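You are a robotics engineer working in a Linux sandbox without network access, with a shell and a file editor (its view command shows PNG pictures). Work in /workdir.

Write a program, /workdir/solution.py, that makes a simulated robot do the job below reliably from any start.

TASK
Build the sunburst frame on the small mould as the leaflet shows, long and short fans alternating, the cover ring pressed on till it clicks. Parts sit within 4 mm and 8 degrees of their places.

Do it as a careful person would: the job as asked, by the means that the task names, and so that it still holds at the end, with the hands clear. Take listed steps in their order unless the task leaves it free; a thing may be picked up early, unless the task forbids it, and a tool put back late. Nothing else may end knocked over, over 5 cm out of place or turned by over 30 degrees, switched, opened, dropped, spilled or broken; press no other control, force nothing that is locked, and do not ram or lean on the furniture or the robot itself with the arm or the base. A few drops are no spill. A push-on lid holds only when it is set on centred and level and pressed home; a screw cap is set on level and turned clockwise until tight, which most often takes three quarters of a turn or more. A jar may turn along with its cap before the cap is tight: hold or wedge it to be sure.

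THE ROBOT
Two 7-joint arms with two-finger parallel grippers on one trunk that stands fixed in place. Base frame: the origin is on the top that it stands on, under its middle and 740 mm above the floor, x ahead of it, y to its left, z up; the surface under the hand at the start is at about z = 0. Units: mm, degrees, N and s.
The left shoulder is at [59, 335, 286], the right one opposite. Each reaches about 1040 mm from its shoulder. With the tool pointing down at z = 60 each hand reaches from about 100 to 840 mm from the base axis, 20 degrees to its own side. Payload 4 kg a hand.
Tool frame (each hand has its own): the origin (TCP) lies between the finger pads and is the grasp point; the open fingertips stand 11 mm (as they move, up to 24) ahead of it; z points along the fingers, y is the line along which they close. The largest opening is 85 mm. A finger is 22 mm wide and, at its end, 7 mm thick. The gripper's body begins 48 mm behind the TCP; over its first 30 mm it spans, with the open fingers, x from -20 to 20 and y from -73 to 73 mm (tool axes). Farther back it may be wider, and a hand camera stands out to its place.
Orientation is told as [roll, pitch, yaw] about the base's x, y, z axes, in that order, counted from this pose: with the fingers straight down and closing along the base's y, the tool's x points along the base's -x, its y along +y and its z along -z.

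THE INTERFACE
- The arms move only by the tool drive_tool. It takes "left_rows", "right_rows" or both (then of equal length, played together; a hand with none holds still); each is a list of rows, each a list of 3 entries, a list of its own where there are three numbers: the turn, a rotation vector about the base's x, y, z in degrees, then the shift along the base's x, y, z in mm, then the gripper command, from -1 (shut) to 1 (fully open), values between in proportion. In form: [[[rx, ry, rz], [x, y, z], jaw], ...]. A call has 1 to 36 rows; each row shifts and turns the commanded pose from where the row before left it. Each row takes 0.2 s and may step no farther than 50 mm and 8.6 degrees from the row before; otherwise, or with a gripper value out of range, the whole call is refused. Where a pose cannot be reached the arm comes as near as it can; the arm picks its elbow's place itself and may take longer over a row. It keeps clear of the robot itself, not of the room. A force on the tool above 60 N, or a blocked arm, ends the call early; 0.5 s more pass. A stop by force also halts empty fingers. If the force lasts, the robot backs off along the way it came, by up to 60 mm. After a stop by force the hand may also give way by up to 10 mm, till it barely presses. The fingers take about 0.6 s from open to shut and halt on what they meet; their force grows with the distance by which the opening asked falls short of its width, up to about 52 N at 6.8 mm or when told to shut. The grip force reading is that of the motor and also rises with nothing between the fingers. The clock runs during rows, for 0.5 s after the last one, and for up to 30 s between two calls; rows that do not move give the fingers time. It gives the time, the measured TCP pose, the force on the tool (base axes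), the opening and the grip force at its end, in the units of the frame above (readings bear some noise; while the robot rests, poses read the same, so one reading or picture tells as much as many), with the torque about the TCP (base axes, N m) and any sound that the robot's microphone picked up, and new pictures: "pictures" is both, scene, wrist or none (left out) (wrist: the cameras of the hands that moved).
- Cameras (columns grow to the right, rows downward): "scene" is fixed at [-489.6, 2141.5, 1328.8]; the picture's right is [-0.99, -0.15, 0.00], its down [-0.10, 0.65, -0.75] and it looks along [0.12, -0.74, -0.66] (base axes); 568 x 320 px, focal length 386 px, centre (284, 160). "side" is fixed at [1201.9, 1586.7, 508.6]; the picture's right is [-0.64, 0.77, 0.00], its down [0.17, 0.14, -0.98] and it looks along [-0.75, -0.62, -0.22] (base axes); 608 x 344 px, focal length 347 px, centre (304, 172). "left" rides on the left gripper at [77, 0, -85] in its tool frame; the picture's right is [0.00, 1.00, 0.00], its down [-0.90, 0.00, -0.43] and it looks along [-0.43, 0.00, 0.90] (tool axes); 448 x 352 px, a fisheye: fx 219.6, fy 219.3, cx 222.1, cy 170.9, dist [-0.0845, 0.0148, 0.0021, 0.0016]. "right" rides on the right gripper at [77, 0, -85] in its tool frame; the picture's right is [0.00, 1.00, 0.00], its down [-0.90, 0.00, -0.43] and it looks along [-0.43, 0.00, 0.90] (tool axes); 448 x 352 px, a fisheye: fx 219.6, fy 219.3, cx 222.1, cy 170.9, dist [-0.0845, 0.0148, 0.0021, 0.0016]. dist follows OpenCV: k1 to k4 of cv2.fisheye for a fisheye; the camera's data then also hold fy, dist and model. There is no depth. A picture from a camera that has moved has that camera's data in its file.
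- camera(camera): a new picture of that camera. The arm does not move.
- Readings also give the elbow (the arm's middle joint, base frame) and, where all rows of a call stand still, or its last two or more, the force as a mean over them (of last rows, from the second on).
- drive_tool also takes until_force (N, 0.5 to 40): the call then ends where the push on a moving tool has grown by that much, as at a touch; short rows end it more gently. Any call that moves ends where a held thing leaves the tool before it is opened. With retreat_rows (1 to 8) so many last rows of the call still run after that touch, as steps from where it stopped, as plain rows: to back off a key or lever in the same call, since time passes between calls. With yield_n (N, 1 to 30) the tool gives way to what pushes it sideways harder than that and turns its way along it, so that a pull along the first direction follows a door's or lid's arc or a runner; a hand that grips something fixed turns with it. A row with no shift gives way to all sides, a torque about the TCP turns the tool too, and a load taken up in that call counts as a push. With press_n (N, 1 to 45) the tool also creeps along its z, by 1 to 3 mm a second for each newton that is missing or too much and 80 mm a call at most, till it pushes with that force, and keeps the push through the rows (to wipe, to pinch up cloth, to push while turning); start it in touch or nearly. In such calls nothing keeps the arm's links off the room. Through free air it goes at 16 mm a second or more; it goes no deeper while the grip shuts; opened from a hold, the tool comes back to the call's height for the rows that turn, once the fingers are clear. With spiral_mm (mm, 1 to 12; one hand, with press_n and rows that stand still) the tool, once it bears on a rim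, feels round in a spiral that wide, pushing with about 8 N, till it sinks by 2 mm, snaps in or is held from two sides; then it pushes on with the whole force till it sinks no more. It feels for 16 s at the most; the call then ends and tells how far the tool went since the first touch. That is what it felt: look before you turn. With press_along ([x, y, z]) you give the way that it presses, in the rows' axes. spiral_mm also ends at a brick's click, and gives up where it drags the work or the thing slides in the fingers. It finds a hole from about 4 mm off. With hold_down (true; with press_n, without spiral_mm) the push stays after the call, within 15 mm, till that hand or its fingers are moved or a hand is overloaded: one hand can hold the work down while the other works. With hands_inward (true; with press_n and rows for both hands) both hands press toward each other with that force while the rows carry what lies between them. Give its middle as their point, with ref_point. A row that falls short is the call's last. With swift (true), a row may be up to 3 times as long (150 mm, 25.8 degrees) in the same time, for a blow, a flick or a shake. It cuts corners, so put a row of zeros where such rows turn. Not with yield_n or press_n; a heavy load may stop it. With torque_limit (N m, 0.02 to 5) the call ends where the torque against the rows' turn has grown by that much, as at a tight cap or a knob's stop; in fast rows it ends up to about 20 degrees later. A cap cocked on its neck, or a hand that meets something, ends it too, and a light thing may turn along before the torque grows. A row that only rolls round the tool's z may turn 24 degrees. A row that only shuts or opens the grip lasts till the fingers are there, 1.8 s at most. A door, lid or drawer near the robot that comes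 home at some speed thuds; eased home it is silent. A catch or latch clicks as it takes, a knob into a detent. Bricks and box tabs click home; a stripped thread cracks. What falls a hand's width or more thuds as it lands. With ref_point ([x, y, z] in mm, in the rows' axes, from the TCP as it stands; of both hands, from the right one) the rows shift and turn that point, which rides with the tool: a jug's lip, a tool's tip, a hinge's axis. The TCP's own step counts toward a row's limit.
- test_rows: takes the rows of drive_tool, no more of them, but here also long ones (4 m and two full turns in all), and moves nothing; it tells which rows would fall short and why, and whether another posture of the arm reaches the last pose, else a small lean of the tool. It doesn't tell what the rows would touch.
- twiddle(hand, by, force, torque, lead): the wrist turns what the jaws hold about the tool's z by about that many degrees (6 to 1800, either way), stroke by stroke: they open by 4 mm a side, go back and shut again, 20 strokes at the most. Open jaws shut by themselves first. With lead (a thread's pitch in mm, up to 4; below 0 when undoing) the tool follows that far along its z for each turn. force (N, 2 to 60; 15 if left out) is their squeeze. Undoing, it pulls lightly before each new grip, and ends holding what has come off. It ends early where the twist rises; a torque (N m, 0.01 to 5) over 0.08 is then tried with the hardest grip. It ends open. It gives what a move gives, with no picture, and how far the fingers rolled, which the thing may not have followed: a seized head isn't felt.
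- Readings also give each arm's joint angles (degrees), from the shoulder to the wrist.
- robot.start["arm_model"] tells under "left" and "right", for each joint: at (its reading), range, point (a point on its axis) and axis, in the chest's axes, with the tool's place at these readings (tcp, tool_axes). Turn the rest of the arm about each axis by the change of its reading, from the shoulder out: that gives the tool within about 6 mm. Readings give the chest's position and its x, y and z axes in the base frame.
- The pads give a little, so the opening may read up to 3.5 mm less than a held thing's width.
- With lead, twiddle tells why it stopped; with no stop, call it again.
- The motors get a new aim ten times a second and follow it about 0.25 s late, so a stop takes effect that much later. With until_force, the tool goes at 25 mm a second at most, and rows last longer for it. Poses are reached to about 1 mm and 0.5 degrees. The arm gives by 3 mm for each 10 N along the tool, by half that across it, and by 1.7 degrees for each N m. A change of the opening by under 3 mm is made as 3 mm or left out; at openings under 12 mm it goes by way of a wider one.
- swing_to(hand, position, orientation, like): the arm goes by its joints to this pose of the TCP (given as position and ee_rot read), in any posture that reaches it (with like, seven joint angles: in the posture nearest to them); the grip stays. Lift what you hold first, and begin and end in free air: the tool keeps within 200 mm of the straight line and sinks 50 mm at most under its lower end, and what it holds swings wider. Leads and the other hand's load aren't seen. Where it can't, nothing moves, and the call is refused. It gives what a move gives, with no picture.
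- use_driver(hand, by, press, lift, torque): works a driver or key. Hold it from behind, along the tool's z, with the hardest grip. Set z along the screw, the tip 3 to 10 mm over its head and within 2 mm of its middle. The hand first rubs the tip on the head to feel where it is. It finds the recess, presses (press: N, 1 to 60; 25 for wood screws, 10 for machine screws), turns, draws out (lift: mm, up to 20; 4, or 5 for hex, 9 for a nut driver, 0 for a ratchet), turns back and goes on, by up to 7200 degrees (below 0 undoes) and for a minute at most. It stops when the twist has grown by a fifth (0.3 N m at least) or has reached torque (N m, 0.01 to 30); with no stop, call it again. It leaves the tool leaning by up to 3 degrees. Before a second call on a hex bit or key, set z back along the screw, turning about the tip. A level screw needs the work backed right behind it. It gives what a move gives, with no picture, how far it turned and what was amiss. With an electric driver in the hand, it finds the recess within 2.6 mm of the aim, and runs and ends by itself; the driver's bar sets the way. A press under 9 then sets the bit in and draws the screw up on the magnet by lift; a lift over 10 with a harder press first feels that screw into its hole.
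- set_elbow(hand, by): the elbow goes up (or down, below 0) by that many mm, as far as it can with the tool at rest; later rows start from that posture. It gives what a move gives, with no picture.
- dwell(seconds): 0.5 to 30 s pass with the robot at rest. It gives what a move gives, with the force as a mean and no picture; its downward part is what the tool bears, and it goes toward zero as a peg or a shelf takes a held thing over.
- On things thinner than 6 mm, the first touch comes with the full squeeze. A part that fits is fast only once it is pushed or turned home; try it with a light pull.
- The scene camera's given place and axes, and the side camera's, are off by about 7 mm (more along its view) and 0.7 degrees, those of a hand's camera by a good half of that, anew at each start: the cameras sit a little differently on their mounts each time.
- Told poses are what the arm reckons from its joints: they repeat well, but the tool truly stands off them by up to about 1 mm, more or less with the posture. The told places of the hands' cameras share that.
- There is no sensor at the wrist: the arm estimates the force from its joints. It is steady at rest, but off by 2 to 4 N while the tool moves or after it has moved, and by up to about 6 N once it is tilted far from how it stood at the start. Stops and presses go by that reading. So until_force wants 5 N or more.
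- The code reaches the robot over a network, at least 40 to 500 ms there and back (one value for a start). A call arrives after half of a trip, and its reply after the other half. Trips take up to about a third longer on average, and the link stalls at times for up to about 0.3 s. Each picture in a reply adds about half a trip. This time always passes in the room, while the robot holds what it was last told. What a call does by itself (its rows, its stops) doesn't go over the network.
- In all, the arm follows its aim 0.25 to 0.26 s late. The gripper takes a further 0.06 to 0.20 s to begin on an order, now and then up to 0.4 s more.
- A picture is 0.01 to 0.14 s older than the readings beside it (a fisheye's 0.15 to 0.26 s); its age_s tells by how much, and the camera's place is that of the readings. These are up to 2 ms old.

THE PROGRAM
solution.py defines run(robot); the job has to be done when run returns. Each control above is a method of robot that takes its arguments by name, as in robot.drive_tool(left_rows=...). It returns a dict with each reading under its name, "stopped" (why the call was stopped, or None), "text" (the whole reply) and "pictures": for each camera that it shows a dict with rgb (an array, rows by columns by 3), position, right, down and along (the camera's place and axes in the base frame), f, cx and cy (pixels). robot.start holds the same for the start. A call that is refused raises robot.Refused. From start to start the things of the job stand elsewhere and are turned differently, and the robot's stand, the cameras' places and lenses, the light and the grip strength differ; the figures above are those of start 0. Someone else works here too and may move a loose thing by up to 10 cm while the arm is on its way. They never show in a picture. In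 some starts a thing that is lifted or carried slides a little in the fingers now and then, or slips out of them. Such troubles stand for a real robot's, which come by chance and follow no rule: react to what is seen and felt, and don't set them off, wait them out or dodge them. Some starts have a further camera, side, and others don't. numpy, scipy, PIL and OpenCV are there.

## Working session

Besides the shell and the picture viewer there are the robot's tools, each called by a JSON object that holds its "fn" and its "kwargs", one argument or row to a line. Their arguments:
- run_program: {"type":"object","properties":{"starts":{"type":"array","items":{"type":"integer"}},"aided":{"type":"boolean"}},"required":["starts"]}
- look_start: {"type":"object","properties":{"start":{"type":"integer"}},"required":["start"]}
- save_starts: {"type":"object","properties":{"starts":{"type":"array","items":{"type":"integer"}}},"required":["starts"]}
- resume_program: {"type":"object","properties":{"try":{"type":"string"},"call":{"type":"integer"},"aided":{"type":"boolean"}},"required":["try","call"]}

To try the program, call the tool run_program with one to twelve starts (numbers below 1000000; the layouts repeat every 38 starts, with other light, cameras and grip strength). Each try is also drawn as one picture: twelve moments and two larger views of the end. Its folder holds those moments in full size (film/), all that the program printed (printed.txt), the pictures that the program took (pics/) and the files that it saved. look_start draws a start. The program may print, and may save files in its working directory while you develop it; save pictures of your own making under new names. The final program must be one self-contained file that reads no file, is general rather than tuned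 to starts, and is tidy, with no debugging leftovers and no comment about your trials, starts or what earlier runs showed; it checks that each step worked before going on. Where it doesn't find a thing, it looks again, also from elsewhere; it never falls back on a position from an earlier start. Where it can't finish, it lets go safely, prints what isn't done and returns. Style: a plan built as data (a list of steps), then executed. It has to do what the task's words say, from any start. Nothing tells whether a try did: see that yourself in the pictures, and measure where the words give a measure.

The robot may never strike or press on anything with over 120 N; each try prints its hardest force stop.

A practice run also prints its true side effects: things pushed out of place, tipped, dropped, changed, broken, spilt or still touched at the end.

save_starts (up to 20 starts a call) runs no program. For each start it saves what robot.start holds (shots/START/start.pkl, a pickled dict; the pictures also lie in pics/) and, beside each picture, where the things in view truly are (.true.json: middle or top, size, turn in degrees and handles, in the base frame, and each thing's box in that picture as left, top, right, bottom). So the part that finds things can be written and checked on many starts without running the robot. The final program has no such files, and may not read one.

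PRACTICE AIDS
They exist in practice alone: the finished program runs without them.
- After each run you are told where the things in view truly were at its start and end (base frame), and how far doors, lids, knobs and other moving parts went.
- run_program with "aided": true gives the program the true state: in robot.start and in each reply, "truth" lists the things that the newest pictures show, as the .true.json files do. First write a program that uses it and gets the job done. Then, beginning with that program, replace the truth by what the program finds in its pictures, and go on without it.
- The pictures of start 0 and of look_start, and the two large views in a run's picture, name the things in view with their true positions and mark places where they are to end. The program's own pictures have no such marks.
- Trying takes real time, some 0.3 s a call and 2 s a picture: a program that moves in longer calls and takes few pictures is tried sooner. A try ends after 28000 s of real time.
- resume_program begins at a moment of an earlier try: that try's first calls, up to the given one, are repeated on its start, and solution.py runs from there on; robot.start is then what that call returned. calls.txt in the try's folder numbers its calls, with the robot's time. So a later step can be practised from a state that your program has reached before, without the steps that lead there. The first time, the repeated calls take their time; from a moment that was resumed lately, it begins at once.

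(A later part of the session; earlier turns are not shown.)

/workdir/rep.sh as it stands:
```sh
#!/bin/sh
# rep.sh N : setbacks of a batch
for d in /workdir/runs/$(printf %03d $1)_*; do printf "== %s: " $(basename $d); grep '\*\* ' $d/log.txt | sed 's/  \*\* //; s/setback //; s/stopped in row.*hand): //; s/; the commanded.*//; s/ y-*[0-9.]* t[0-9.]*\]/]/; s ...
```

{"fn": "run_program", "kwargs": {
  "starts": [176,177,178,179,180,181,182,183,184,185,186,187]
}}

```text
start 176: the program ran to its end; ended at 743 s after 401 calls; force stops 0; side effects: none; picture: runs/021_start176/film.png
truly, at the start (base frame, mm): outer hoop middle [528.0, -342.0, 15.0], turned 90.0 degrees; slotted ring middle [528.0, -342.0, 18.0], turned 90.0 degrees; long ray fan middle [727.0, 215.0, 22.0], turned 90.0 degrees; long ray fan middle [685.0, 215.0, 22.0], turned 90.0 degrees; long ray fan middle [643.0, 215.0, 22.0], turned 90.0 degrees; long ray fan middle [601.0, 215.0, 22.0], turned 90.0 degrees; long ray fan middle [559.0, 215.0, 22.0], turned 90.0 degrees; long ray fan middle [517.0, 215.0, 22.0], turned 90.0 degrees; long ray fan middle [475.0, 215.0, 22.0], turned 90.0 degrees; long ray fan middle [433.0, 215.0, 22.0], turned 90.0 degrees; short ray fan middle [727.0, 346.0, 22.0], turned 90.0 degrees; short ray fan middle [685.0, 346.0, 22.0], turned 90.0 degrees; short ray fan middle [643.0, 346.0, 22.0], turned 90.0 degrees; short ray fan middle [601.0, 345.0, 22.0], turned 90.0 degrees; short ray fan middle [559.0, 345.0, 22.0], turned 90.0 degrees; short ray fan middle [517.0, 345.0, 22.0], turned 90.0 degrees
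truly, at the end (base frame, mm): outer hoop middle [557.0, -20.0, 60.0], turned 90.0 degrees; slotted ring middle [555.0, -19.0, 66.0], turned 91.0 degrees; long ray fan middle [485.0, -90.0, 68.0], turned -135.0 degrees; long ray fan middle [455.0, -19.0, 68.0], turned 179.0 degrees; long ray fan middle [484.0, 51.0, 68.0], turned 134.0 degrees; long ray fan middle [555.0, 81.0, 68.0], turned 89.0 degrees; long ray fan middle [556.0, -119.0, 68.0], turned -89.0 degrees; long ray fan middle [628.0, -89.0, 68.0], turned -43.0 degrees; long ray fan middle [656.0, -17.0, 68.0], turned 2.0 degrees; long ray fan middle [626.0, 54.0, 68.0], turned 45.0 degrees; short ray fan middle [589.0, 65.0, 68.0], turned 68.0 degrees; short ray fan middle [639.0, 17.0, 68.0], turned 23.0 degrees; short ray fan middle [639.0, -52.0, 68.0], turned -21.0 degrees; short ray fan middle [521.0, -102.0, 68.0], turned -112.0 degrees; short ray fan middle [520.0, 65.0, 68.0], turned 111.0 degrees; short ray fan middle [590.0, -102.0, 68.0], turned -67.0 degrees
The sunburst frame is built.

start 177: the program ran to its end; ended at 706 s after 406 calls; force stops 0; side effects: none; picture: runs/021_start177/film.png
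truly, at the start (base frame, mm): outer hoop middle [528.0, -242.0, 15.0], turned 90.0 degrees; slotted ring middle [528.0, -242.0, 18.0], turned 90.0 degrees; long ray fan middle [727.0, 316.0, 22.0], turned 90.0 degrees; long ray fan middle [685.0, 316.0, 22.0], turned 90.0 degrees; long ray fan middle [643.0, 316.0, 22.0], turned 90.0 degrees; long ray fan middle [601.0, 316.0, 22.0], turned 90.0 degrees; long ray fan middle [559.0, 316.0, 22.0], turned 90.0 degrees; long ray fan middle [517.0, 316.0, 22.0], turned 90.0 degrees; long ray fan middle [475.0, 316.0, 22.0], turned 90.0 degrees; long ray fan middle [433.0, 316.0, 22.0], turned 90.0 degrees; short ray fan middle [727.0, 446.0, 22.0], turned 90.0 degrees; short ray fan middle [685.0, 446.0, 22.0], turned 90.0 degrees; short ray fan middle [643.0, 446.0, 22.0], turned 90.0 degrees; short ray fan middle [601.0, 446.0, 22.0], turned 90.0 degrees; short ray fan middle [559.0, 446.0, 22.0], turned 90.0 degrees; short ray fan middle [517.0, 446.0, 22.0], turned 90.0 degrees
truly, at the end (base frame, mm): outer hoop middle [556.0, 80.0, 60.0], turned 90.0 degrees; slotted ring middle [555.0, 81.0, 66.0], turned 90.0 degrees; long ray fan middle [484.0, 8.0, 68.0], turned -134.0 degrees; long ray fan middle [454.0, 80.0, 68.0], turned -179.0 degrees; long ray fan middle [483.0, 151.0, 68.0], turned 136.0 degrees; long ray fan middle [555.0, 181.0, 68.0], turned 90.0 degrees; long ray fan middle [556.0, -20.0, 68.0], turned -89.0 degrees; long ray fan middle [628.0, 9.0, 68.0], turned -45.0 degrees; long ray fan middle [657.0, 81.0, 68.0], turned -1.0 degrees; long ray fan middle [626.0, 151.0, 68.0], turned 44.0 degrees; short ray fan middle [591.0, 165.0, 68.0], turned 66.0 degrees; short ray fan middle [641.0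, 116.0, 68.0], turned 21.0 degrees; short ray fan middle [641.0, 46.0, 68.0], turned -22.0 degrees; short ray fan middle [591.0, -4.0, 68.0], turned -66.0 degrees; short ray fan middle [521.0, -3.0, 68.0], turned -111.0 degrees; short ray fan middle [472.0, 115.0, 68.0], turned 158.0 degrees
The sunburst frame is built.

start 178: the program ran to its end; ended at 848 s after 441 calls; force stops 0; side effects: none; picture: runs/021_start178/film.png
truly, at the start (base frame, mm): outer hoop middle [528.0, -342.0, 15.0], turned 90.0 degrees; slotted ring middle [528.0, -342.0, 18.0], turned 90.0 degrees; long ray fan middle [727.0, 216.0, 22.0], turned 90.0 degrees; long ray fan middle [685.0, 216.0, 22.0], turned 90.0 degrees; long ray fan middle [643.0, 216.0, 22.0], turned 90.0 degrees; long ray fan middle [601.0, 216.0, 22.0], turned 90.0 degrees; long ray fan middle [559.0, 216.0, 22.0], turned 90.0 degrees; long ray fan middle [517.0, 216.0, 22.0], turned 90.0 degrees; long ray fan middle [475.0, 216.0, 22.0], turned 90.0 degrees; long ray fan middle [433.0, 216.0, 22.0], turned 90.0 degrees; short ray fan middle [727.0, 346.0, 22.0], turned 90.0 degrees; short ray fan middle [685.0, 346.0, 22.0], turned 90.0 degrees; short ray fan middle [643.0, 346.0, 22.0], turned 90.0 degrees; short ray fan middle [601.0, 346.0, 22.0], turned 90.0 degrees; short ray fan middle [559.0, 346.0, 22.0], turned 90.0 degrees; short ray fan middle [517.0, 346.0, 22.0], turned 90.0 degrees
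truly, at the end (base frame, mm): outer hoop middle [556.0, -19.0, 60.0], turned 90.0 degrees; slotted ring middle [555.0, -18.0, 66.0], turned 92.0 degrees; long ray fan middle [484.0, 51.0, 68.0], turned 134.0 degrees; long ray fan middle [554.0, 81.0, 68.0], turned 89.0 degrees; long ray fan middle [456.0, -19.0, 68.0], turned 179.0 degrees; long ray fan middle [486.0, -90.0, 68.0], turned -135.0 degrees; long ray fan middle [557.0, -118.0, 68.0], turned -90.0 degrees; long ray fan middle [627.0, -88.0, 68.0], turned -45.0 degrees; long ray fan middle [656.0, -17.0, 68.0], turned -1.0 degrees; long ray fan middle [626.0, 54.0, 68.0], turned 44.0 degrees; short ray fan middle [519.0, 65.0, 68.0], turned 112.0 degrees; short ray fan middle [472.0, 15.0, 68.0], turned 157.0 degrees; short ray fan middle [592.0, -100.0, 68.0], turned -67.0 degrees; short ray fan middle [473.0, -54.0, 68.0], turned -158.0 degrees; short ray fan middle [640.0, -51.0, 68.0], turned -22.0 degrees; short ray fan middle [522.0, -101.0, 68.0], turned -113.0 degrees
The sunburst frame is built.

start 179: the program ran to its end; ended at 847 s after 456 calls; force stops 0; side effects: none; picture: runs/021_start179/film.png
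truly, at the start (base frame, mm): outer hoop middle [528.0, -342.0, 15.0], turned 90.0 degrees; slotted ring middle [528.0, -342.0, 18.0], turned 90.0 degrees; long ray fan middle [727.0, 215.0, 22.0], turned 90.0 degrees; long ray fan middle [685.0, 215.0, 22.0], turned 90.0 degrees; long ray fan middle [643.0, 215.0, 22.0], turned 90.0 degrees; long ray fan middle [601.0, 215.0, 22.0], turned 90.0 degrees; long ray fan middle [559.0, 215.0, 22.0], turned 90.0 degrees; long ray fan middle [517.0, 215.0, 22.0], turned 90.0 degrees; long ray fan middle [475.0, 215.0, 22.0], turned 90.0 degrees; long ray fan middle [433.0, 215.0, 22.0], turned 90.0 degrees; short ray fan middle [727.0, 346.0, 22.0], turned 90.0 degrees; short ray fan middle [685.0, 346.0, 22.0], turned 90.0 degrees; short ray fan middle [643.0, 346.0, 22.0], turned 90.0 degrees; short ray fan middle [601.0, 345.0, 22.0], turned 90.0 degrees; short ray fan middle [559.0, 345.0, 22.0], turned 90.0 degrees; short ray fan middle [517.0, 345.0, 22.0], turned 90.0 degrees
truly, at the end (base frame, mm): outer hoop middle [556.0, -20.0, 60.0], turned 90.0 degrees; slotted ring middle [554.0, -19.0, 66.0], turned 91.0 degrees; long ray fan middle [483.0, 52.0, 68.0], turned 134.0 degrees; long ray fan middle [553.0, 81.0, 68.0], turned 90.0 degrees; long ray fan middle [452.0, -20.0, 68.0], turned 179.0 degrees; long ray fan middle [483.0, -91.0, 68.0], turned -136.0 degrees; long ray fan middle [555.0, -119.0, 68.0], turned -90.0 degrees; long ray fan middle [626.0, -90.0, 68.0], turned -45.0 degrees; long ray fan middle [655.0, -19.0, 68.0], turned 0.0 degrees; long ray fan middle [625.0, 53.0, 68.0], turned 45.0 degrees; short ray fan middle [637.0, -53.0, 68.0], turned -22.0 degrees; short ray fan middle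 [589.0, -102.0, 68.0], turned -68.0 degrees; short ray fan middle [520.0, -103.0, 68.0], turned -114.0 degrees; short ray fan middle [469.0, 15.0, 68.0], turned 157.0 degrees; short ray fan middle [518.0, 66.0, 68.0], turned 112.0 degrees; short ray fan middle [470.0, -54.0, 68.0], turned -159.0 degrees
The sunburst frame is built.

start 180: the program ran to its end; ended at 1133 s after 609 calls; force stops 0; side effects: none; picture: runs/021_start180/film.png
truly, at the start (base frame, mm): outer hoop middle [686.0, -222.0, 15.0], turned 135.0 degrees; slotted ring middle [686.0, -222.0, 18.0], turned 135.0 degrees; long ray fan middle [432.0, 313.0, 22.0], turned 135.0 degrees; long ray fan middle [403.0, 283.0, 22.0], turned 135.0 degrees; long ray fan middle [373.0, 253.0, 22.0], turned 135.0 degrees; long ray fan middle [343.0, 224.0, 22.0], turned 135.0 degrees; long ray fan middle [314.0, 194.0, 22.0], turned 135.0 degrees; long ray fan middle [284.0, 164.0, 22.0], turned 135.0 degrees; long ray fan middle [254.0, 135.0, 22.0], turned 135.0 degrees; long ray fan middle [225.0, 105.0, 22.0], turned 135.0 degrees; short ray fan middle [340.0, 405.0, 22.0], turned 135.0 degrees; short ray fan middle [311.0, 375.0, 22.0], turned 135.0 degrees; short ray fan middle [281.0, 345.0, 22.0], turned 135.0 degrees; short ray fan middle [251.0, 316.0, 22.0], turned 135.0 degrees; short ray fan middle [222.0, 286.0, 22.0], turned 135.0 degrees; short ray fan middle [192.0, 256.0, 22.0], turned 135.0 degrees
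truly, at the end (base frame, mm): outer hoop middle [479.0, 25.0, 60.0], turned 135.0 degrees; slotted ring middle [479.0, 24.0, 66.0], turned 136.0 degrees; long ray fan middle [407.0, -47.0, 68.0], turned -136.0 degrees; long ray fan middle [404.0, 94.0, 68.0], turned 138.0 degrees; long ray fan middle [376.0, 24.0, 68.0], turned 179.0 degrees; long ray fan middle [479.0, -76.0, 68.0], turned -90.0 degrees; long ray fan middle [550.0, -46.0, 68.0], turned -45.0 degrees; long ray fan middle [579.0, 25.0, 68.0], turned 0.0 degrees; long ray fan middle [549.0, 95.0, 68.0], turned 45.0 degrees; long ray fan middle [478.0, 126.0, 68.0], turned 90.0 degrees; short ray fan middle [514.0, -58.0, 68.0], turned -67.0 degrees; short ray fan middle [393.0, 59.0, 68.0], turned 158.0 degrees; short ray fan middle [563.0, -10.0, 68.0], turned -23.0 degrees; short ray fan middle [392.0, -11.0, 68.0], turned -159.0 degrees; short ray fan middle [562.0, 59.0, 68.0], turned 22.0 degrees; short ray fan middle [444.0, -60.0, 68.0], turned -114.0 degrees
The sunburst frame is built.

start 181: the program ran to its end; ended at 751 s after 416 calls; force stops 0; side effects: none; picture: runs/021_start181/film.png
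truly, at the start (base frame, mm): outer hoop middle [528.0, -342.0, 15.0], turned 90.0 degrees; slotted ring middle [528.0, -342.0, 18.0], turned 90.0 degrees; long ray fan middle [727.0, 215.0, 22.0], turned 90.0 degrees; long ray fan middle [685.0, 215.0, 22.0], turned 90.0 degrees; long ray fan middle [643.0, 215.0, 22.0], turned 90.0 degrees; long ray fan middle [601.0, 215.0, 22.0], turned 90.0 degrees; long ray fan middle [559.0, 215.0, 22.0], turned 90.0 degrees; long ray fan middle [517.0, 215.0, 22.0], turned 90.0 degrees; long ray fan middle [475.0, 215.0, 22.0], turned 90.0 degrees; long ray fan middle [433.0, 215.0, 22.0], turned 90.0 degrees; short ray fan middle [727.0, 346.0, 22.0], turned 90.0 degrees; short ray fan middle [685.0, 346.0, 22.0], turned 90.0 degrees; short ray fan middle [643.0, 346.0, 22.0], turned 90.0 degrees; short ray fan middle [601.0, 345.0, 22.0], turned 90.0 degrees; short ray fan middle [559.0, 345.0, 22.0], turned 90.0 degrees; short ray fan middle [517.0, 345.0, 22.0], turned 90.0 degrees
truly, at the end (base frame, mm): outer hoop middle [556.0, -20.0, 60.0], turned 90.0 degrees; slotted ring middle [554.0, -20.0, 66.0], turned 90.0 degrees; long ray fan middle [482.0, -91.0, 68.0], turned -135.0 degrees; long ray fan middle [452.0, -19.0, 68.0], turned 180.0 degrees; long ray fan middle [483.0, 52.0, 68.0], turned 135.0 degrees; long ray fan middle [554.0, 82.0, 68.0], turned 90.0 degrees; long ray fan middle [553.0, -120.0, 68.0], turned -90.0 degrees; long ray fan middle [625.0, -92.0, 68.0], turned -45.0 degrees; long ray fan middle [655.0, -21.0, 68.0], turned 0.0 degrees; long ray fan middle [627.0, 52.0, 68.0], turned 45.0 degrees; short ray fan middle [519.0, 65.0, 68.0], turned 113.0 degrees; short ray fan middle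 [469.0, 16.0, 68.0], turned 158.0 degrees; short ray fan middle [588.0, -105.0, 68.0], turned -69.0 degrees; short ray fan middle [468.0, -55.0, 68.0], turned -157.0 degrees; short ray fan middle [637.0, -56.0, 68.0], turned -25.0 degrees; short ray fan middle [518.0, -105.0, 68.0], turned -112.0 degrees
The sunburst frame is built.

start 182: the program ran to its end; ended at 730 s after 418 calls; force stops 0; side effects: none; picture: runs/021_start182/film.png
truly, at the start (base frame, mm): outer hoop middle [478.0, -342.0, 15.0], turned 90.0 degrees; slotted ring middle [478.0, -342.0, 18.0], turned 90.0 degrees; long ray fan middle [677.0, 215.0, 22.0], turned 90.0 degrees; long ray fan middle [635.0, 215.0, 22.0], turned 90.0 degrees; long ray fan middle [593.0, 215.0, 22.0], turned 90.0 degrees; long ray fan middle [551.0, 215.0, 22.0], turned 90.0 degrees; long ray fan middle [509.0, 215.0, 22.0], turned 90.0 degrees; long ray fan middle [467.0, 215.0, 22.0], turned 90.0 degrees; long ray fan middle [425.0, 215.0, 22.0], turned 90.0 degrees; long ray fan middle [383.0, 215.0, 22.0], turned 90.0 degrees; short ray fan middle [677.0, 346.0, 22.0], turned 90.0 degrees; short ray fan middle [635.0, 346.0, 22.0], turned 90.0 degrees; short ray fan middle [593.0, 346.0, 22.0], turned 90.0 degrees; short ray fan middle [551.0, 345.0, 22.0], turned 90.0 degrees; short ray fan middle [509.0, 345.0, 22.0], turned 90.0 degrees; short ray fan middle [467.0, 345.0, 22.0], turned 90.0 degrees
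truly, at the end (base frame, mm): outer hoop middle [507.0, -19.0, 60.0], turned 90.0 degrees; slotted ring middle [506.0, -19.0, 66.0], turned 90.0 degrees; long ray fan middle [434.0, -90.0, 68.0], turned -136.0 degrees; long ray fan middle [404.0, -19.0, 68.0], turned -180.0 degrees; long ray fan middle [434.0, 52.0, 68.0], turned 136.0 degrees; long ray fan middle [505.0, 82.0, 68.0], turned 91.0 degrees; long ray fan middle [504.0, -119.0, 68.0], turned -92.0 degrees; long ray fan middle [577.0, -89.0, 68.0], turned -44.0 degrees; long ray fan middle [605.0, -19.0, 68.0], turned 0.0 degrees; long ray fan middle [576.0, 53.0, 68.0], turned 46.0 degrees; short ray fan middle [589.0, 17.0, 68.0], turned 23.0 degrees; short ray fan middle [588.0, -53.0, 68.0], turned -23.0 degrees; short ray fan middle [470.0, 65.0, 68.0], turned 113.0 degrees; short ray fan middle [421.0, -53.0, 68.0], turned -159.0 degrees; short ray fan middle [421.0, 17.0, 68.0], turned 156.0 degrees; short ray fan middle [470.0, -101.0, 68.0], turned -114.0 degrees
The sunburst frame is built.

start 183: the program ran to its end; ended at 1017 s after 512 calls; force stops 0; side effects: none; picture: runs/021_start183/film.png
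truly, at the start (base frame, mm): outer hoop middle [478.0, -342.0, 15.0], turned 90.0 degrees; slotted ring middle [478.0, -342.0, 18.0], turned 90.0 degrees; long ray fan middle [677.0, 215.0, 22.0], turned 90.0 degrees; long ray fan middle [635.0, 215.0, 22.0], turned 90.0 degrees; long ray fan middle [593.0, 215.0, 22.0], turned 90.0 degrees; long ray fan middle [551.0, 215.0, 22.0], turned 90.0 degrees; long ray fan middle [509.0, 215.0, 22.0], turned 90.0 degrees; long ray fan middle [467.0, 215.0, 22.0], turned 90.0 degrees; long ray fan middle [425.0, 215.0, 22.0], turned 90.0 degrees; long ray fan middle [383.0, 215.0, 22.0], turned 90.0 degrees; short ray fan middle [677.0, 345.0, 22.0], turned 90.0 degrees; short ray fan middle [635.0, 345.0, 22.0], turned 90.0 degrees; short ray fan middle [593.0, 345.0, 22.0], turned 90.0 degrees; short ray fan middle [551.0, 345.0, 22.0], turned 90.0 degrees; short ray fan middle [509.0, 345.0, 22.0], turned 90.0 degrees; short ray fan middle [467.0, 345.0, 22.0], turned 90.0 degrees
truly, at the end (base frame, mm): outer hoop middle [507.0, -20.0, 60.0], turned 89.0 degrees; slotted ring middle [506.0, -20.0, 66.0], turned 90.0 degrees; long ray fan middle [433.0, -92.0, 68.0], turned -135.0 degrees; long ray fan middle [402.0, -19.0, 68.0], turned 179.0 degrees; long ray fan middle [433.0, 52.0, 68.0], turned 136.0 degrees; long ray fan middle [506.0, 82.0, 68.0], turned 91.0 degrees; long ray fan middle [505.0, -122.0, 68.0], turned -90.0 degrees; long ray fan middle [577.0, -93.0, 68.0], turned -46.0 degrees; long ray fan middle [606.0, -21.0, 68.0], turned -1.0 degrees; long ray fan middle [577.0, 51.0, 68.0], turned 45.0 degrees; short ray fan middle [589.0, 14.0, 68.0], turned 22.0 degrees; short ray fan middle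 [590.0, -56.0, 68.0], turned -24.0 degrees; short ray fan middle [540.0, -106.0, 68.0], turned -69.0 degrees; short ray fan middle [470.0, -104.0, 68.0], turned -114.0 degrees; short ray fan middle [420.0, -56.0, 68.0], turned -156.0 degrees; short ray fan middle [422.0, 15.0, 68.0], turned 158.0 degrees
The sunburst frame is built.

start 184: the program ran to its end; ended at 722 s after 397 calls; force stops 0; side effects: none; picture: runs/021_start184/film.png
truly, at the start (base frame, mm): outer hoop middle [528.0, -342.0, 15.0], turned 90.0 degrees; slotted ring middle [528.0, -342.0, 18.0], turned 90.0 degrees; long ray fan middle [727.0, 215.0, 22.0], turned 90.0 degrees; long ray fan middle [685.0, 215.0, 22.0], turned 90.0 degrees; long ray fan middle [643.0, 215.0, 22.0], turned 90.0 degrees; long ray fan middle [601.0, 215.0, 22.0], turned 90.0 degrees; long ray fan middle [559.0, 215.0, 22.0], turned 90.0 degrees; long ray fan middle [517.0, 215.0, 22.0], turned 90.0 degrees; long ray fan middle [475.0, 215.0, 22.0], turned 90.0 degrees; long ray fan middle [433.0, 215.0, 22.0], turned 90.0 degrees; short ray fan middle [727.0, 346.0, 22.0], turned 90.0 degrees; short ray fan middle [685.0, 346.0, 22.0], turned 90.0 degrees; short ray fan middle [643.0, 346.0, 22.0], turned 90.0 degrees; short ray fan middle [601.0, 345.0, 22.0], turned 90.0 degrees; short ray fan middle [559.0, 345.0, 22.0], turned 90.0 degrees; short ray fan middle [517.0, 345.0, 22.0], turned 90.0 degrees
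truly, at the end (base frame, mm): outer hoop middle [557.0, -21.0, 60.0], turned 90.0 degrees; slotted ring middle [554.0, -20.0, 66.0], turned 89.0 degrees; long ray fan middle [483.0, -92.0, 68.0], turned -133.0 degrees; long ray fan middle [453.0, -21.0, 68.0], turned -178.0 degrees; long ray fan middle [484.0, 51.0, 68.0], turned 136.0 degrees; long ray fan middle [555.0, 80.0, 68.0], turned 89.0 degrees; long ray fan middle [554.0, -122.0, 68.0], turned -89.0 degrees; long ray fan middle [626.0, -94.0, 68.0], turned -46.0 degrees; long ray fan middle [655.0, -21.0, 68.0], turned -1.0 degrees; long ray fan middle [626.0, 51.0, 68.0], turned 44.0 degrees; short ray fan middle [590.0, 64.0, 68.0], turned 67.0 degrees; short ray fan middle [520.0, 63.0, 68.0], turned 114.0 degrees; short ray fan middle [638.0, 14.0, 68.0], turned 22.0 degrees; short ray fan middle [470.0, 14.0, 68.0], turned 159.0 degrees; short ray fan middle [589.0, -105.0, 68.0], turned -67.0 degrees; short ray fan middle [470.0, -56.0, 68.0], turned -155.0 degrees
The sunburst frame is built.

start 185: the program ran to its end; ended at 1072 s after 579 calls; force stops 0; side effects: none; picture: runs/021_start185/film.png
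truly, at the start (base frame, mm): outer hoop middle [428.0, -392.0, 15.0], turned 90.0 degrees; slotted ring middle [428.0, -392.0, 18.0], turned 90.0 degrees; long ray fan middle [627.0, 166.0, 22.0], turned 90.0 degrees; long ray fan middle [585.0, 166.0, 22.0], turned 90.0 degrees; long ray fan middle [543.0, 166.0, 22.0], turned 90.0 degrees; long ray fan middle [501.0, 166.0, 22.0], turned 90.0 degrees; long ray fan middle [459.0, 166.0, 22.0], turned 90.0 degrees; long ray fan middle [417.0, 166.0, 22.0], turned 90.0 degrees; long ray fan middle [375.0, 166.0, 22.0], turned 90.0 degrees; long ray fan middle [333.0, 166.0, 22.0], turned 90.0 degrees; short ray fan middle [627.0, 296.0, 22.0], turned 90.0 degrees; short ray fan middle [585.0, 296.0, 22.0], turned 90.0 degrees; short ray fan middle [543.0, 296.0, 22.0], turned 90.0 degrees; short ray fan middle [501.0, 296.0, 22.0], turned 90.0 degrees; short ray fan middle [459.0, 296.0, 22.0], turned 90.0 degrees; short ray fan middle [417.0, 296.0, 22.0], turned 90.0 degrees
truly, at the end (base frame, mm): outer hoop middle [455.0, -71.0, 60.0], turned 91.0 degrees; slotted ring middle [454.0, -69.0, 66.0], turned 91.0 degrees; long ray fan middle [382.0, 2.0, 68.0], turned 135.0 degrees; long ray fan middle [454.0, 31.0, 68.0], turned 90.0 degrees; long ray fan middle [352.0, -70.0, 68.0], turned -179.0 degrees; long ray fan middle [454.0, -170.0, 68.0], turned -92.0 degrees; long ray fan middle [383.0, -140.0, 68.0], turned -135.0 degrees; long ray fan middle [525.0, -140.0, 68.0], turned -47.0 degrees; long ray fan middle [554.0, -69.0, 68.0], turned -1.0 degrees; long ray fan middle [525.0, 2.0, 68.0], turned 45.0 degrees; short ray fan middle [537.0, -33.0, 68.0], turned 23.0 degrees; short ray fan middle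 [538.0, -104.0, 68.0], turned -24.0 degrees; short ray fan middle [419.0, 15.0, 68.0], turned 113.0 degrees; short ray fan middle [488.0, -152.0, 68.0], turned -69.0 degrees; short ray fan middle [370.0, -35.0, 68.0], turned 158.0 degrees; short ray fan middle [419.0, -153.0, 68.0], turned -114.0 degrees
The sunburst frame is built.

start 186: the program ran to its end; ended at 715 s after 414 calls; force stops 1, the hardest at 60 N; side effects: none; picture: runs/021_start186/film.png
truly, at the start (base frame, mm): outer hoop middle [528.0, -342.0, 15.0], turned 90.0 degrees; slotted ring middle [528.0, -342.0, 18.0], turned 90.0 degrees; long ray fan middle [727.0, 215.0, 22.0], turned 90.0 degrees; long ray fan middle [685.0, 215.0, 22.0], turned 90.0 degrees; long ray fan middle [643.0, 215.0, 22.0], turned 90.0 degrees; long ray fan middle [601.0, 215.0, 22.0], turned 90.0 degrees; long ray fan middle [559.0, 215.0, 22.0], turned 90.0 degrees; long ray fan middle [517.0, 215.0, 22.0], turned 90.0 degrees; long ray fan middle [475.0, 215.0, 22.0], turned 90.0 degrees; long ray fan middle [433.0, 215.0, 22.0], turned 90.0 degrees; short ray fan middle [727.0, 346.0, 22.0], turned 90.0 degrees; short ray fan middle [685.0, 346.0, 22.0], turned 90.0 degrees; short ray fan middle [643.0, 346.0, 22.0], turned 90.0 degrees; short ray fan middle [601.0, 345.0, 22.0], turned 90.0 degrees; short ray fan middle [559.0, 345.0, 22.0], turned 90.0 degrees; short ray fan middle [517.0, 345.0, 22.0], turned 90.0 degrees
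truly, at the end (base frame, mm): outer hoop middle [557.0, -18.0, 60.0], turned 90.0 degrees; slotted ring middle [555.0, -18.0, 66.0], turned 91.0 degrees; long ray fan middle [483.0, -90.0, 68.0], turned -136.0 degrees; long ray fan middle [453.0, -18.0, 68.0], turned 179.0 degrees; long ray fan middle [483.0, 52.0, 68.0], turned 135.0 degrees; long ray fan middle [554.0, 82.0, 68.0], turned 91.0 degrees; long ray fan middle [555.0, -119.0, 68.0], turned -90.0 degrees; long ray fan middle [626.0, -89.0, 68.0], turned -45.0 degrees; long ray fan middle [654.0, -18.0, 68.0], turned 0.0 degrees; long ray fan middle [625.0, 53.0, 68.0], turned 46.0 degrees; short ray fan middle [520.0, 65.0, 68.0], turned 112.0 degrees; short ray fan middle [638.0, -52.0, 68.0], turned -22.0 degrees; short ray fan middle [470.0, 16.0, 68.0], turned 157.0 degrees; short ray fan middle [637.0, 17.0, 68.0], turned 23.0 degrees; short ray fan middle [471.0, -53.0, 68.0], turned -158.0 degrees; short ray fan middle [590.0, -101.0, 68.0], turned -68.0 degrees
The sunburst frame is built.

start 187: the program ran to its end; ended at 814 s after 409 calls; force stops 0; side effects: none; picture: runs/021_start187/film.png
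truly, at the start (base frame, mm): outer hoop middle [528.0, -242.0, 15.0], turned 90.0 degrees; slotted ring middle [528.0, -242.0, 18.0], turned 90.0 degrees; long ray fan middle [727.0, 316.0, 22.0], turned 90.0 degrees; long ray fan middle [685.0, 316.0, 22.0], turned 90.0 degrees; long ray fan middle [643.0, 316.0, 22.0], turned 90.0 degrees; long ray fan middle [601.0, 316.0, 22.0], turned 90.0 degrees; long ray fan middle [559.0, 316.0, 22.0], turned 90.0 degrees; long ray fan middle [517.0, 316.0, 22.0], turned 90.0 degrees; long ray fan middle [475.0, 316.0, 22.0], turned 90.0 degrees; long ray fan middle [433.0, 316.0, 22.0], turned 90.0 degrees; short ray fan middle [727.0, 446.0, 22.0], turned 90.0 degrees; short ray fan middle [685.0, 446.0, 22.0], turned 90.0 degrees; short ray fan middle [643.0, 446.0, 22.0], turned 90.0 degrees; short ray fan middle [601.0, 446.0, 22.0], turned 90.0 degrees; short ray fan middle [559.0, 446.0, 22.0], turned 90.0 degrees; short ray fan middle [517.0, 446.0, 22.0], turned 90.0 degrees
truly, at the end (base frame, mm): outer hoop middle [557.0, 82.0, 60.0], turned 90.0 degrees; slotted ring middle [555.0, 81.0, 66.0], turned 90.0 degrees; long ray fan middle [455.0, 81.0, 68.0], turned 179.0 degrees; long ray fan middle [484.0, 153.0, 68.0], turned 133.0 degrees; long ray fan middle [555.0, 183.0, 68.0], turned 89.0 degrees; long ray fan middle [484.0, 11.0, 68.0], turned -136.0 degrees; long ray fan middle [555.0, -18.0, 68.0], turned -90.0 degrees; long ray fan middle [626.0, 12.0, 68.0], turned -44.0 degrees; long ray fan middle [655.0, 82.0, 68.0], turned 0.0 degrees; long ray fan middle [626.0, 154.0, 68.0], turned 45.0 degrees; short ray fan middle [590.0, 166.0, 68.0], turned 67.0 degrees; short ray fan middle [638.0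, 117.0, 68.0], turned 23.0 degrees; short ray fan middle [638.0, 48.0, 68.0], turned -22.0 degrees; short ray fan middle [519.0, 166.0, 68.0], turned 112.0 degrees; short ray fan middle [520.0, -2.0, 68.0], turned -113.0 degrees; short ray fan middle [471.0, 117.0, 68.0], turned 155.0 degrees
The sunburst frame is built.
```

```bash
cd /workdir; ./rep.sh 21 | grep -v '^$' | grep -v ': $'; python3 t25.py 21; echo; grep -n -B7 -A4 "stops so far" runs/021_start186/log.txt | head -14 | cut -c1-230
```

```text
== 021_start178: fingers did not get around short;
== 021_start179: fingers did not get around short;cover ring was not where it had been seen;
== 021_start180: short has slid in fingers;fans have shifted;short has slid in fingers;fans have shifted;short does not sit in its place;
== 021_start183: slotted ring was not where it had been seen;held thing left tool;fingers did not get around short;fans have shifted;
== 021_start185: fingers did not get around short;fingers did not get around short;fingers did not get around short;fingers did not get around short;fingers did not get around short;
021_start183 short fan nth take 18 calls since take 5 row 10 n28 z 129.3 from pick 48.0 from mould 389.0

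68-  #53 t118 r n2 [569.6, -442.9, 34.9] [0.0, 0.0, -157.6] Fz 2.4 op 12.0  
69-  #54 t120 r n4 [569.3, -443.0, 47.2] [0.0, 0.0, -157.6] Fz -1.8 op 12.0  
70-put hoop 0 [-0.8 -110.4 24.9 y22.4 t0.0]
71-  #55 t123 r n16 [597.1, -120.6, 108.6] [0.0, 0.0, -157.6] Fz -1.3 op 12.0  
72-  #56 camera {'camera': 'right'}
73-   measure in_hand hoop [554.6 -19.3 84.7 y-0.0 t0.0] d [ 0.4 -0.5  1. ] [0. 0. 0.] sup 0.62
74-  #57 t124 r n2 [597.1, -120.7, 106.0] [0.0, 0.0, -157.6] Fz -1.0 op 12.0  
75:  #58 t128 r n13 until_force=6 [598.5, -120.1, 81.6] [0.0, -0.1, -157.6] Fz -0.7 op 12.0 stopped in row 13 (right hand): the force on the tool passed its limit at 60 N (the readings ar {'stops so far': '1, the hardest at 60 N'}
76:  #59 t129 r n2 [598.0, -120.2, 81.5] [0.0, 0.0, -157.6] Fz 0.3 op 23.6  {'stops so far': '1, the hardest at 60 N'}
77:  #60 t130 r n4 [598.3, -120.0, 102.0] [0.0, 0.0, -157.6] Fz -0.1 op 23.6  {'stops so far': '1, the hardest at 60 N'}
78-check hoop 0
79:  #61 t131 r n2 [598.1, -120.3, 126.9] [0.0, 0.0, -157.6] Fz 0.3 op 23.6  {'stops so far': '1, the hardest at 60 N'}
80:  #62 t134 r n9 [507.4, -38.4, 237.2] [0.0, 0.1, -157.6] Fz -1.0 op 60.8  {'stops so far': '1, the hardest at 60 N'}
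81-  #63 camera {'camera': 'right'}
```

```bash
cd /workdir && for s in 180 183 185; do echo == $s; grep -n -E "^(find|take|inspect|comb|lay_|press|survey)|\*\*|!! not|measure far" runs/021_start$s/log.txt | python3 -c "
import sys,re
L=[l.rstrip() for l in sys.stdin]
out=[];i=0
while i<len(L):
    if i+3<len(L) and ':find' in L[i] and 'measure far' in L[i+1] and ':take' in L[i+2] and L[i+2].endswith('None') and (':find' in L[i+3] or ':inspect' in L[i+3]): i+=3; continue
    out.append(re.sub(r' d \[.*\] sup',' sup',L[i]).replace('   measure ','')[:110]); i+=1
print('\n'.join(out[:62]))"; done
```

```text
== 180
5:survey mould (560, 0, 0)
348:find short fan 1
352:far short fan [360.9 337.8 18.1 y138.1 t0.0] sup 0.00
356:far short fan [343.3 343.4 19.6 y135.2 t0.0] sup 0.96
360:take short fan [343.2 343.2 20.6 y135.2 t0.0] [32.0 0.0 15.2 y180.0 t0.0] None
492:find short fan 11
496:far short fan [253.5 254.3 19.9 y135.1 t0.0] sup 0.96
500:take short fan [253.9 253.7 21.1 y135.1 t0.0] [25.6 0.0 17.3 y180.0 t16.0] None
510:  ** setback the short fan has slid in the fingers
512:lay_down short fan [235.7 271.8 38.4 y-44.9 t16.0] 80
517:comb short fan 11 [221.86219807 286.03780193  40.77433782]
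525:  !! not seated short fan 11
528:inspect
546:  !! not seated long fan 10
554:  !! not seated long fan 8
558:  ** setback fans have shifted
559:find long fan 8
563:far long fan [510.5 -7.5 56.3 y-47.6 t6.4] sup 0.96
572:take long fan [510.9 -7.1 67.7 y-47.8 t0.0] [42.5 0.0 15.2 y180.0 t0.0] 2
577:lay_on_rack long fan 2 [42.4 0.0 17.7 y-179.9 t0.3]
578:lay_down long fan [441.4 304.0 38.0 y-44.7 t0.3]
611:find long fan 10
616:far long fan [523.2 25.6 58.6 y3.2 t5.0] sup 0.95
625:take long fan [523.2 26.1 67.9 y3.0 t0.0] [42.5 0.0 15.2 y180.0 t0.0] 7
630:lay_on_rack long fan 7 [42.7 0.0 17.0 y179.6 t0.2]
631:lay_down long fan [441.7 305.2 37.7 y-44.7 t0.2]
720:find short fan 15
724:far short fan [164.8 163.8 21.9 y135.1 t0.0] sup 0.95
728:take short fan [164.8 164.1 21.7 y135.1 t0.0] [20.1 0.0 17.3 y180.0 t16.0] None
744:  ** setback the short fan has slid in the fingers
746:lay_down short fan [150.6 178.3 39.0 y-44.9 t16.0] 80
751:comb short fan 15 [132.370959   196.62475881  41.06477311]
759:  !! not seated short fan 15
762:inspect
786:  !! not seated long fan 12
793:  ** setback fans have shifted
794:find long fan 12
798:far long fan [508.2 59.0 58.4 y43.1 t5.0] sup 0.90
807:take long fan [508.1 59.4 67.6 y42.9 t0.0] [42.5 0.0 15.2 y180.0 t0.0] 7
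812:lay_on_rack long fan 7 [42.3 0.0 17.1 y179.9 t0.1]
813:lay_down long fan [440.6 304.5 37.7 y-45.0 t0.1]
846:find short fan 15
850:far short fan [163.8 164.1 21.0 y135.1 t0.0] sup 0.96
854:take short fan [164.4 163.9 21.7 y135.1 t0.0] [20.1 0.0 17.3 y180.0 t16.0] None
874:  !! not seated short fan 15
879:  !! not seated short fan 15
884:  !! not seated short fan 15
885:comb short fan 15 [441.65326418 107.42128951  68.        ]
893:  !! not seated short fan 15
896:  ** setback the short fan does not sit in its place
897:find short fan 15
901:far short fan [457.6 69.7 65.3 y113.0 t0.0] sup 0.95
910:take short fan [458.1 69.5 67.1 y113.4 t0.0] [37.5 0.0 15.2 y180.0 t0.0] 3
915:lay_on_rack short fan 3 [37.5 0.0 16.7 y-179.9 t0.1]
916:lay_down short fan [346.0 399.8 36.9 y-44.8 t0.1]
949:inspect
1012:inspect
== 183
5:survey mould (560, 0, 0)
84:find slotted ring 0
88:far slotted ring [477.4 -342.4 9.4 y22.4 t0.0] sup 0.96
92:comb slotted ring 0 [ 477.35086722 -342.36444826    9.41113864]
100:  !! not seated slotted ring 0
103:  ** setback the slotted ring was not where it had been seen
555:find short fan 15
559:far short fan [343.5 388.3 3.7 y-102.0 t0.0] sup 0.85
568:take short fan [343.5 388.5 6.1 y-102.0 t5.6] [37.5 0.0 15.2 y180.0 t0.0] 2
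573:lay_on_rack short fan 2 [37.4 0.0 21.5 y-179.9 t0.1]
574:lay_down short fan [509.5 336.8 42.4 y-90.2 t0.1]
576:  ** setback stopped in row 10 (left hand): the held thing left the tool; the commanded pose is now the me
583:comb short fan 15 [376.9659297  343.57065492 154.34739509]
591:  !! not seated short fan 15
594:find short fan 15
598:far short fan [432.9 330.5 14.1 y-169.5 t10.3] sup 0.85
607:take short fan [433.1 330.7 14.0 y-169.5 t18.2] [37.5 0.0 15.2 y180.0 t0.0] 2
617:  ** setback the fingers did not get around the short fan
621:comb short fan 15 [409.61974827 348.57302141  44.95819347]
629:  !! not seated short fan 15
632:find short fan 15
636:far short fan [427.8 350.8 13.6 y-159.2 t14.0] sup 0.79
645:take short fan [427.6 351.0 14.0 y-158.9 t18.5] [37.5 0.0 15.2 y180.0 t0.0] 2
650:lay_on_rack short fan 2 [36.7 0.0 19.2 y-180.0 t0.1]
651:lay_down short fan [551.6 336.2 39.9 y-90.2 t0.1]
684:inspect
709:  !! not seated long fan 2
716:  ** setback fans have shifted
717:find long fan 2
721:far long fan [472.0 11.3 59.5 y134.9 t4.5] sup 0.86
730:take long fan [471.9 11.6 67.8 y134.9 t0.0] [42.5 0.0 15.2 y180.0 t0.0] 4
735:lay_on_rack long fan 4 [42.1 0.0 17.1 y179.9 t0.4]
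736:lay_down long fan [509.6 201.6 38.3 y-90.1 t0.4]
769:inspect
833:inspect
== 185
5:survey mould (560, 0, 0)
534:find short fan 15
540:far short fan [296.6 264.0 6.8 y99.3 t0.0] sup 0.69
549:take short fan [296.5 263.7 3.8 y99.3 t7.1] [26.5 0.0 15.2 y180.0 t0.0] 2
559:  ** setback the fingers did not get around the short fan
563:comb short fan 15 [272.09950992 278.98054256  46.28721658]
573:  !! not seated short fan 15
576:find short fan 15
582:far short fan [297.2 265.7 7.8 y99.4 t7.5] sup 0.73
591:take short fan [296.4 264.8 6.0 y99.1 t4.9] [28.8 0.0 16.5 y180.0 t8.0] 2
601:  ** setback the fingers did not get around the short fan
605:comb short fan 15 [314.76497835 287.92185716  37.4642628 ]
615:  !! not seated short fan 15
618:find short fan 15
622:far short fan [295.5 265.8 4.2 y97.4 t9.9] sup 0.81
631:take short fan [295.5 265.7 6.2 y97.5 t12.0] [31.1 0.0 17.3 y180.0 t16.0] 4
641:  ** setback the fingers did not get around the short fan
645:comb short fan 15 [270.69737113 281.88682627  37.73426255]
653:  !! not seated short fan 15
656:find short fan 15
660:far short fan [386.4 260.1 9.9 y0.4 t0.0] sup 0.17
666:far short fan [410.0 -319.6 11.5 y-125.1 t0.0] sup 0.00
670:far short fan [365.2 -377.0 7.1 y41.7 t0.0] sup 0.00
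676:far short fan [622.9 307.1 23.9 y-86.5 t0.0] sup 0.00
682:far short fan [473.6 -319.7 22.2 y-169.7 t0.0] sup 0.00
686:far short fan [295.1 265.0 6.2 y96.0 t6.8] sup 0.76
695:take short fan [295.6 263.3 3.6 y96.3 t6.2] [32.0 0.0 15.2 y180.0 t0.0] 2
705:  ** setback the fingers did not get around the short fan
709:comb short fan 15 [315.39217546 285.34599221  38.92157892]
719:  !! not seated short fan 15
722:find short fan 15
726:far short fan [293.1 266.8 4.6 y95.4 t11.1] sup 0.85
735:take short fan [293.2 265.9 5.7 y95.4 t12.9] [31.1 0.0 17.3 y180.0 t16.0] 4
745:  ** setback the fingers did not get around the short fan
749:comb short fan 15 [268.82107989 283.98745105  38.53705938]
757:  !! not seated short fan 15
760:find short fan 15
761:survey short fan (380, 280, 0)
774:far short fan [463.5 -7.9 80.3 y94.6 t0.0] sup 0.04
778:far short fan [323.9 -113.0 68.2 y16.6 t0.0] sup 0.45
782:far short fan [537.5 19.0 33.5 y151.1 t0.0] sup 0.14
786:far short fan [369.2 317.0 13.7 y-179.9 t0.0] sup 0.27
790:far short fan [360.0 180.2 15.3 y179.2 t0.0] sup 0.26
794:far short fan [276.5 265.3 7.6 y85.7 t0.0] sup 0.87
803:take short fan [276.7 267.4 5.3 y85.6 t8.7] [17.1 0.0 17.6 y180.0 t24.0] 4
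808:lay_on_rack short fan 4 [24.6 0.0 13.2 y-179.7 t24.0]
809:lay_down short fan [500.9 266.9 43.9 y-89.9 t24.0]
842:inspect
905:inspect
```

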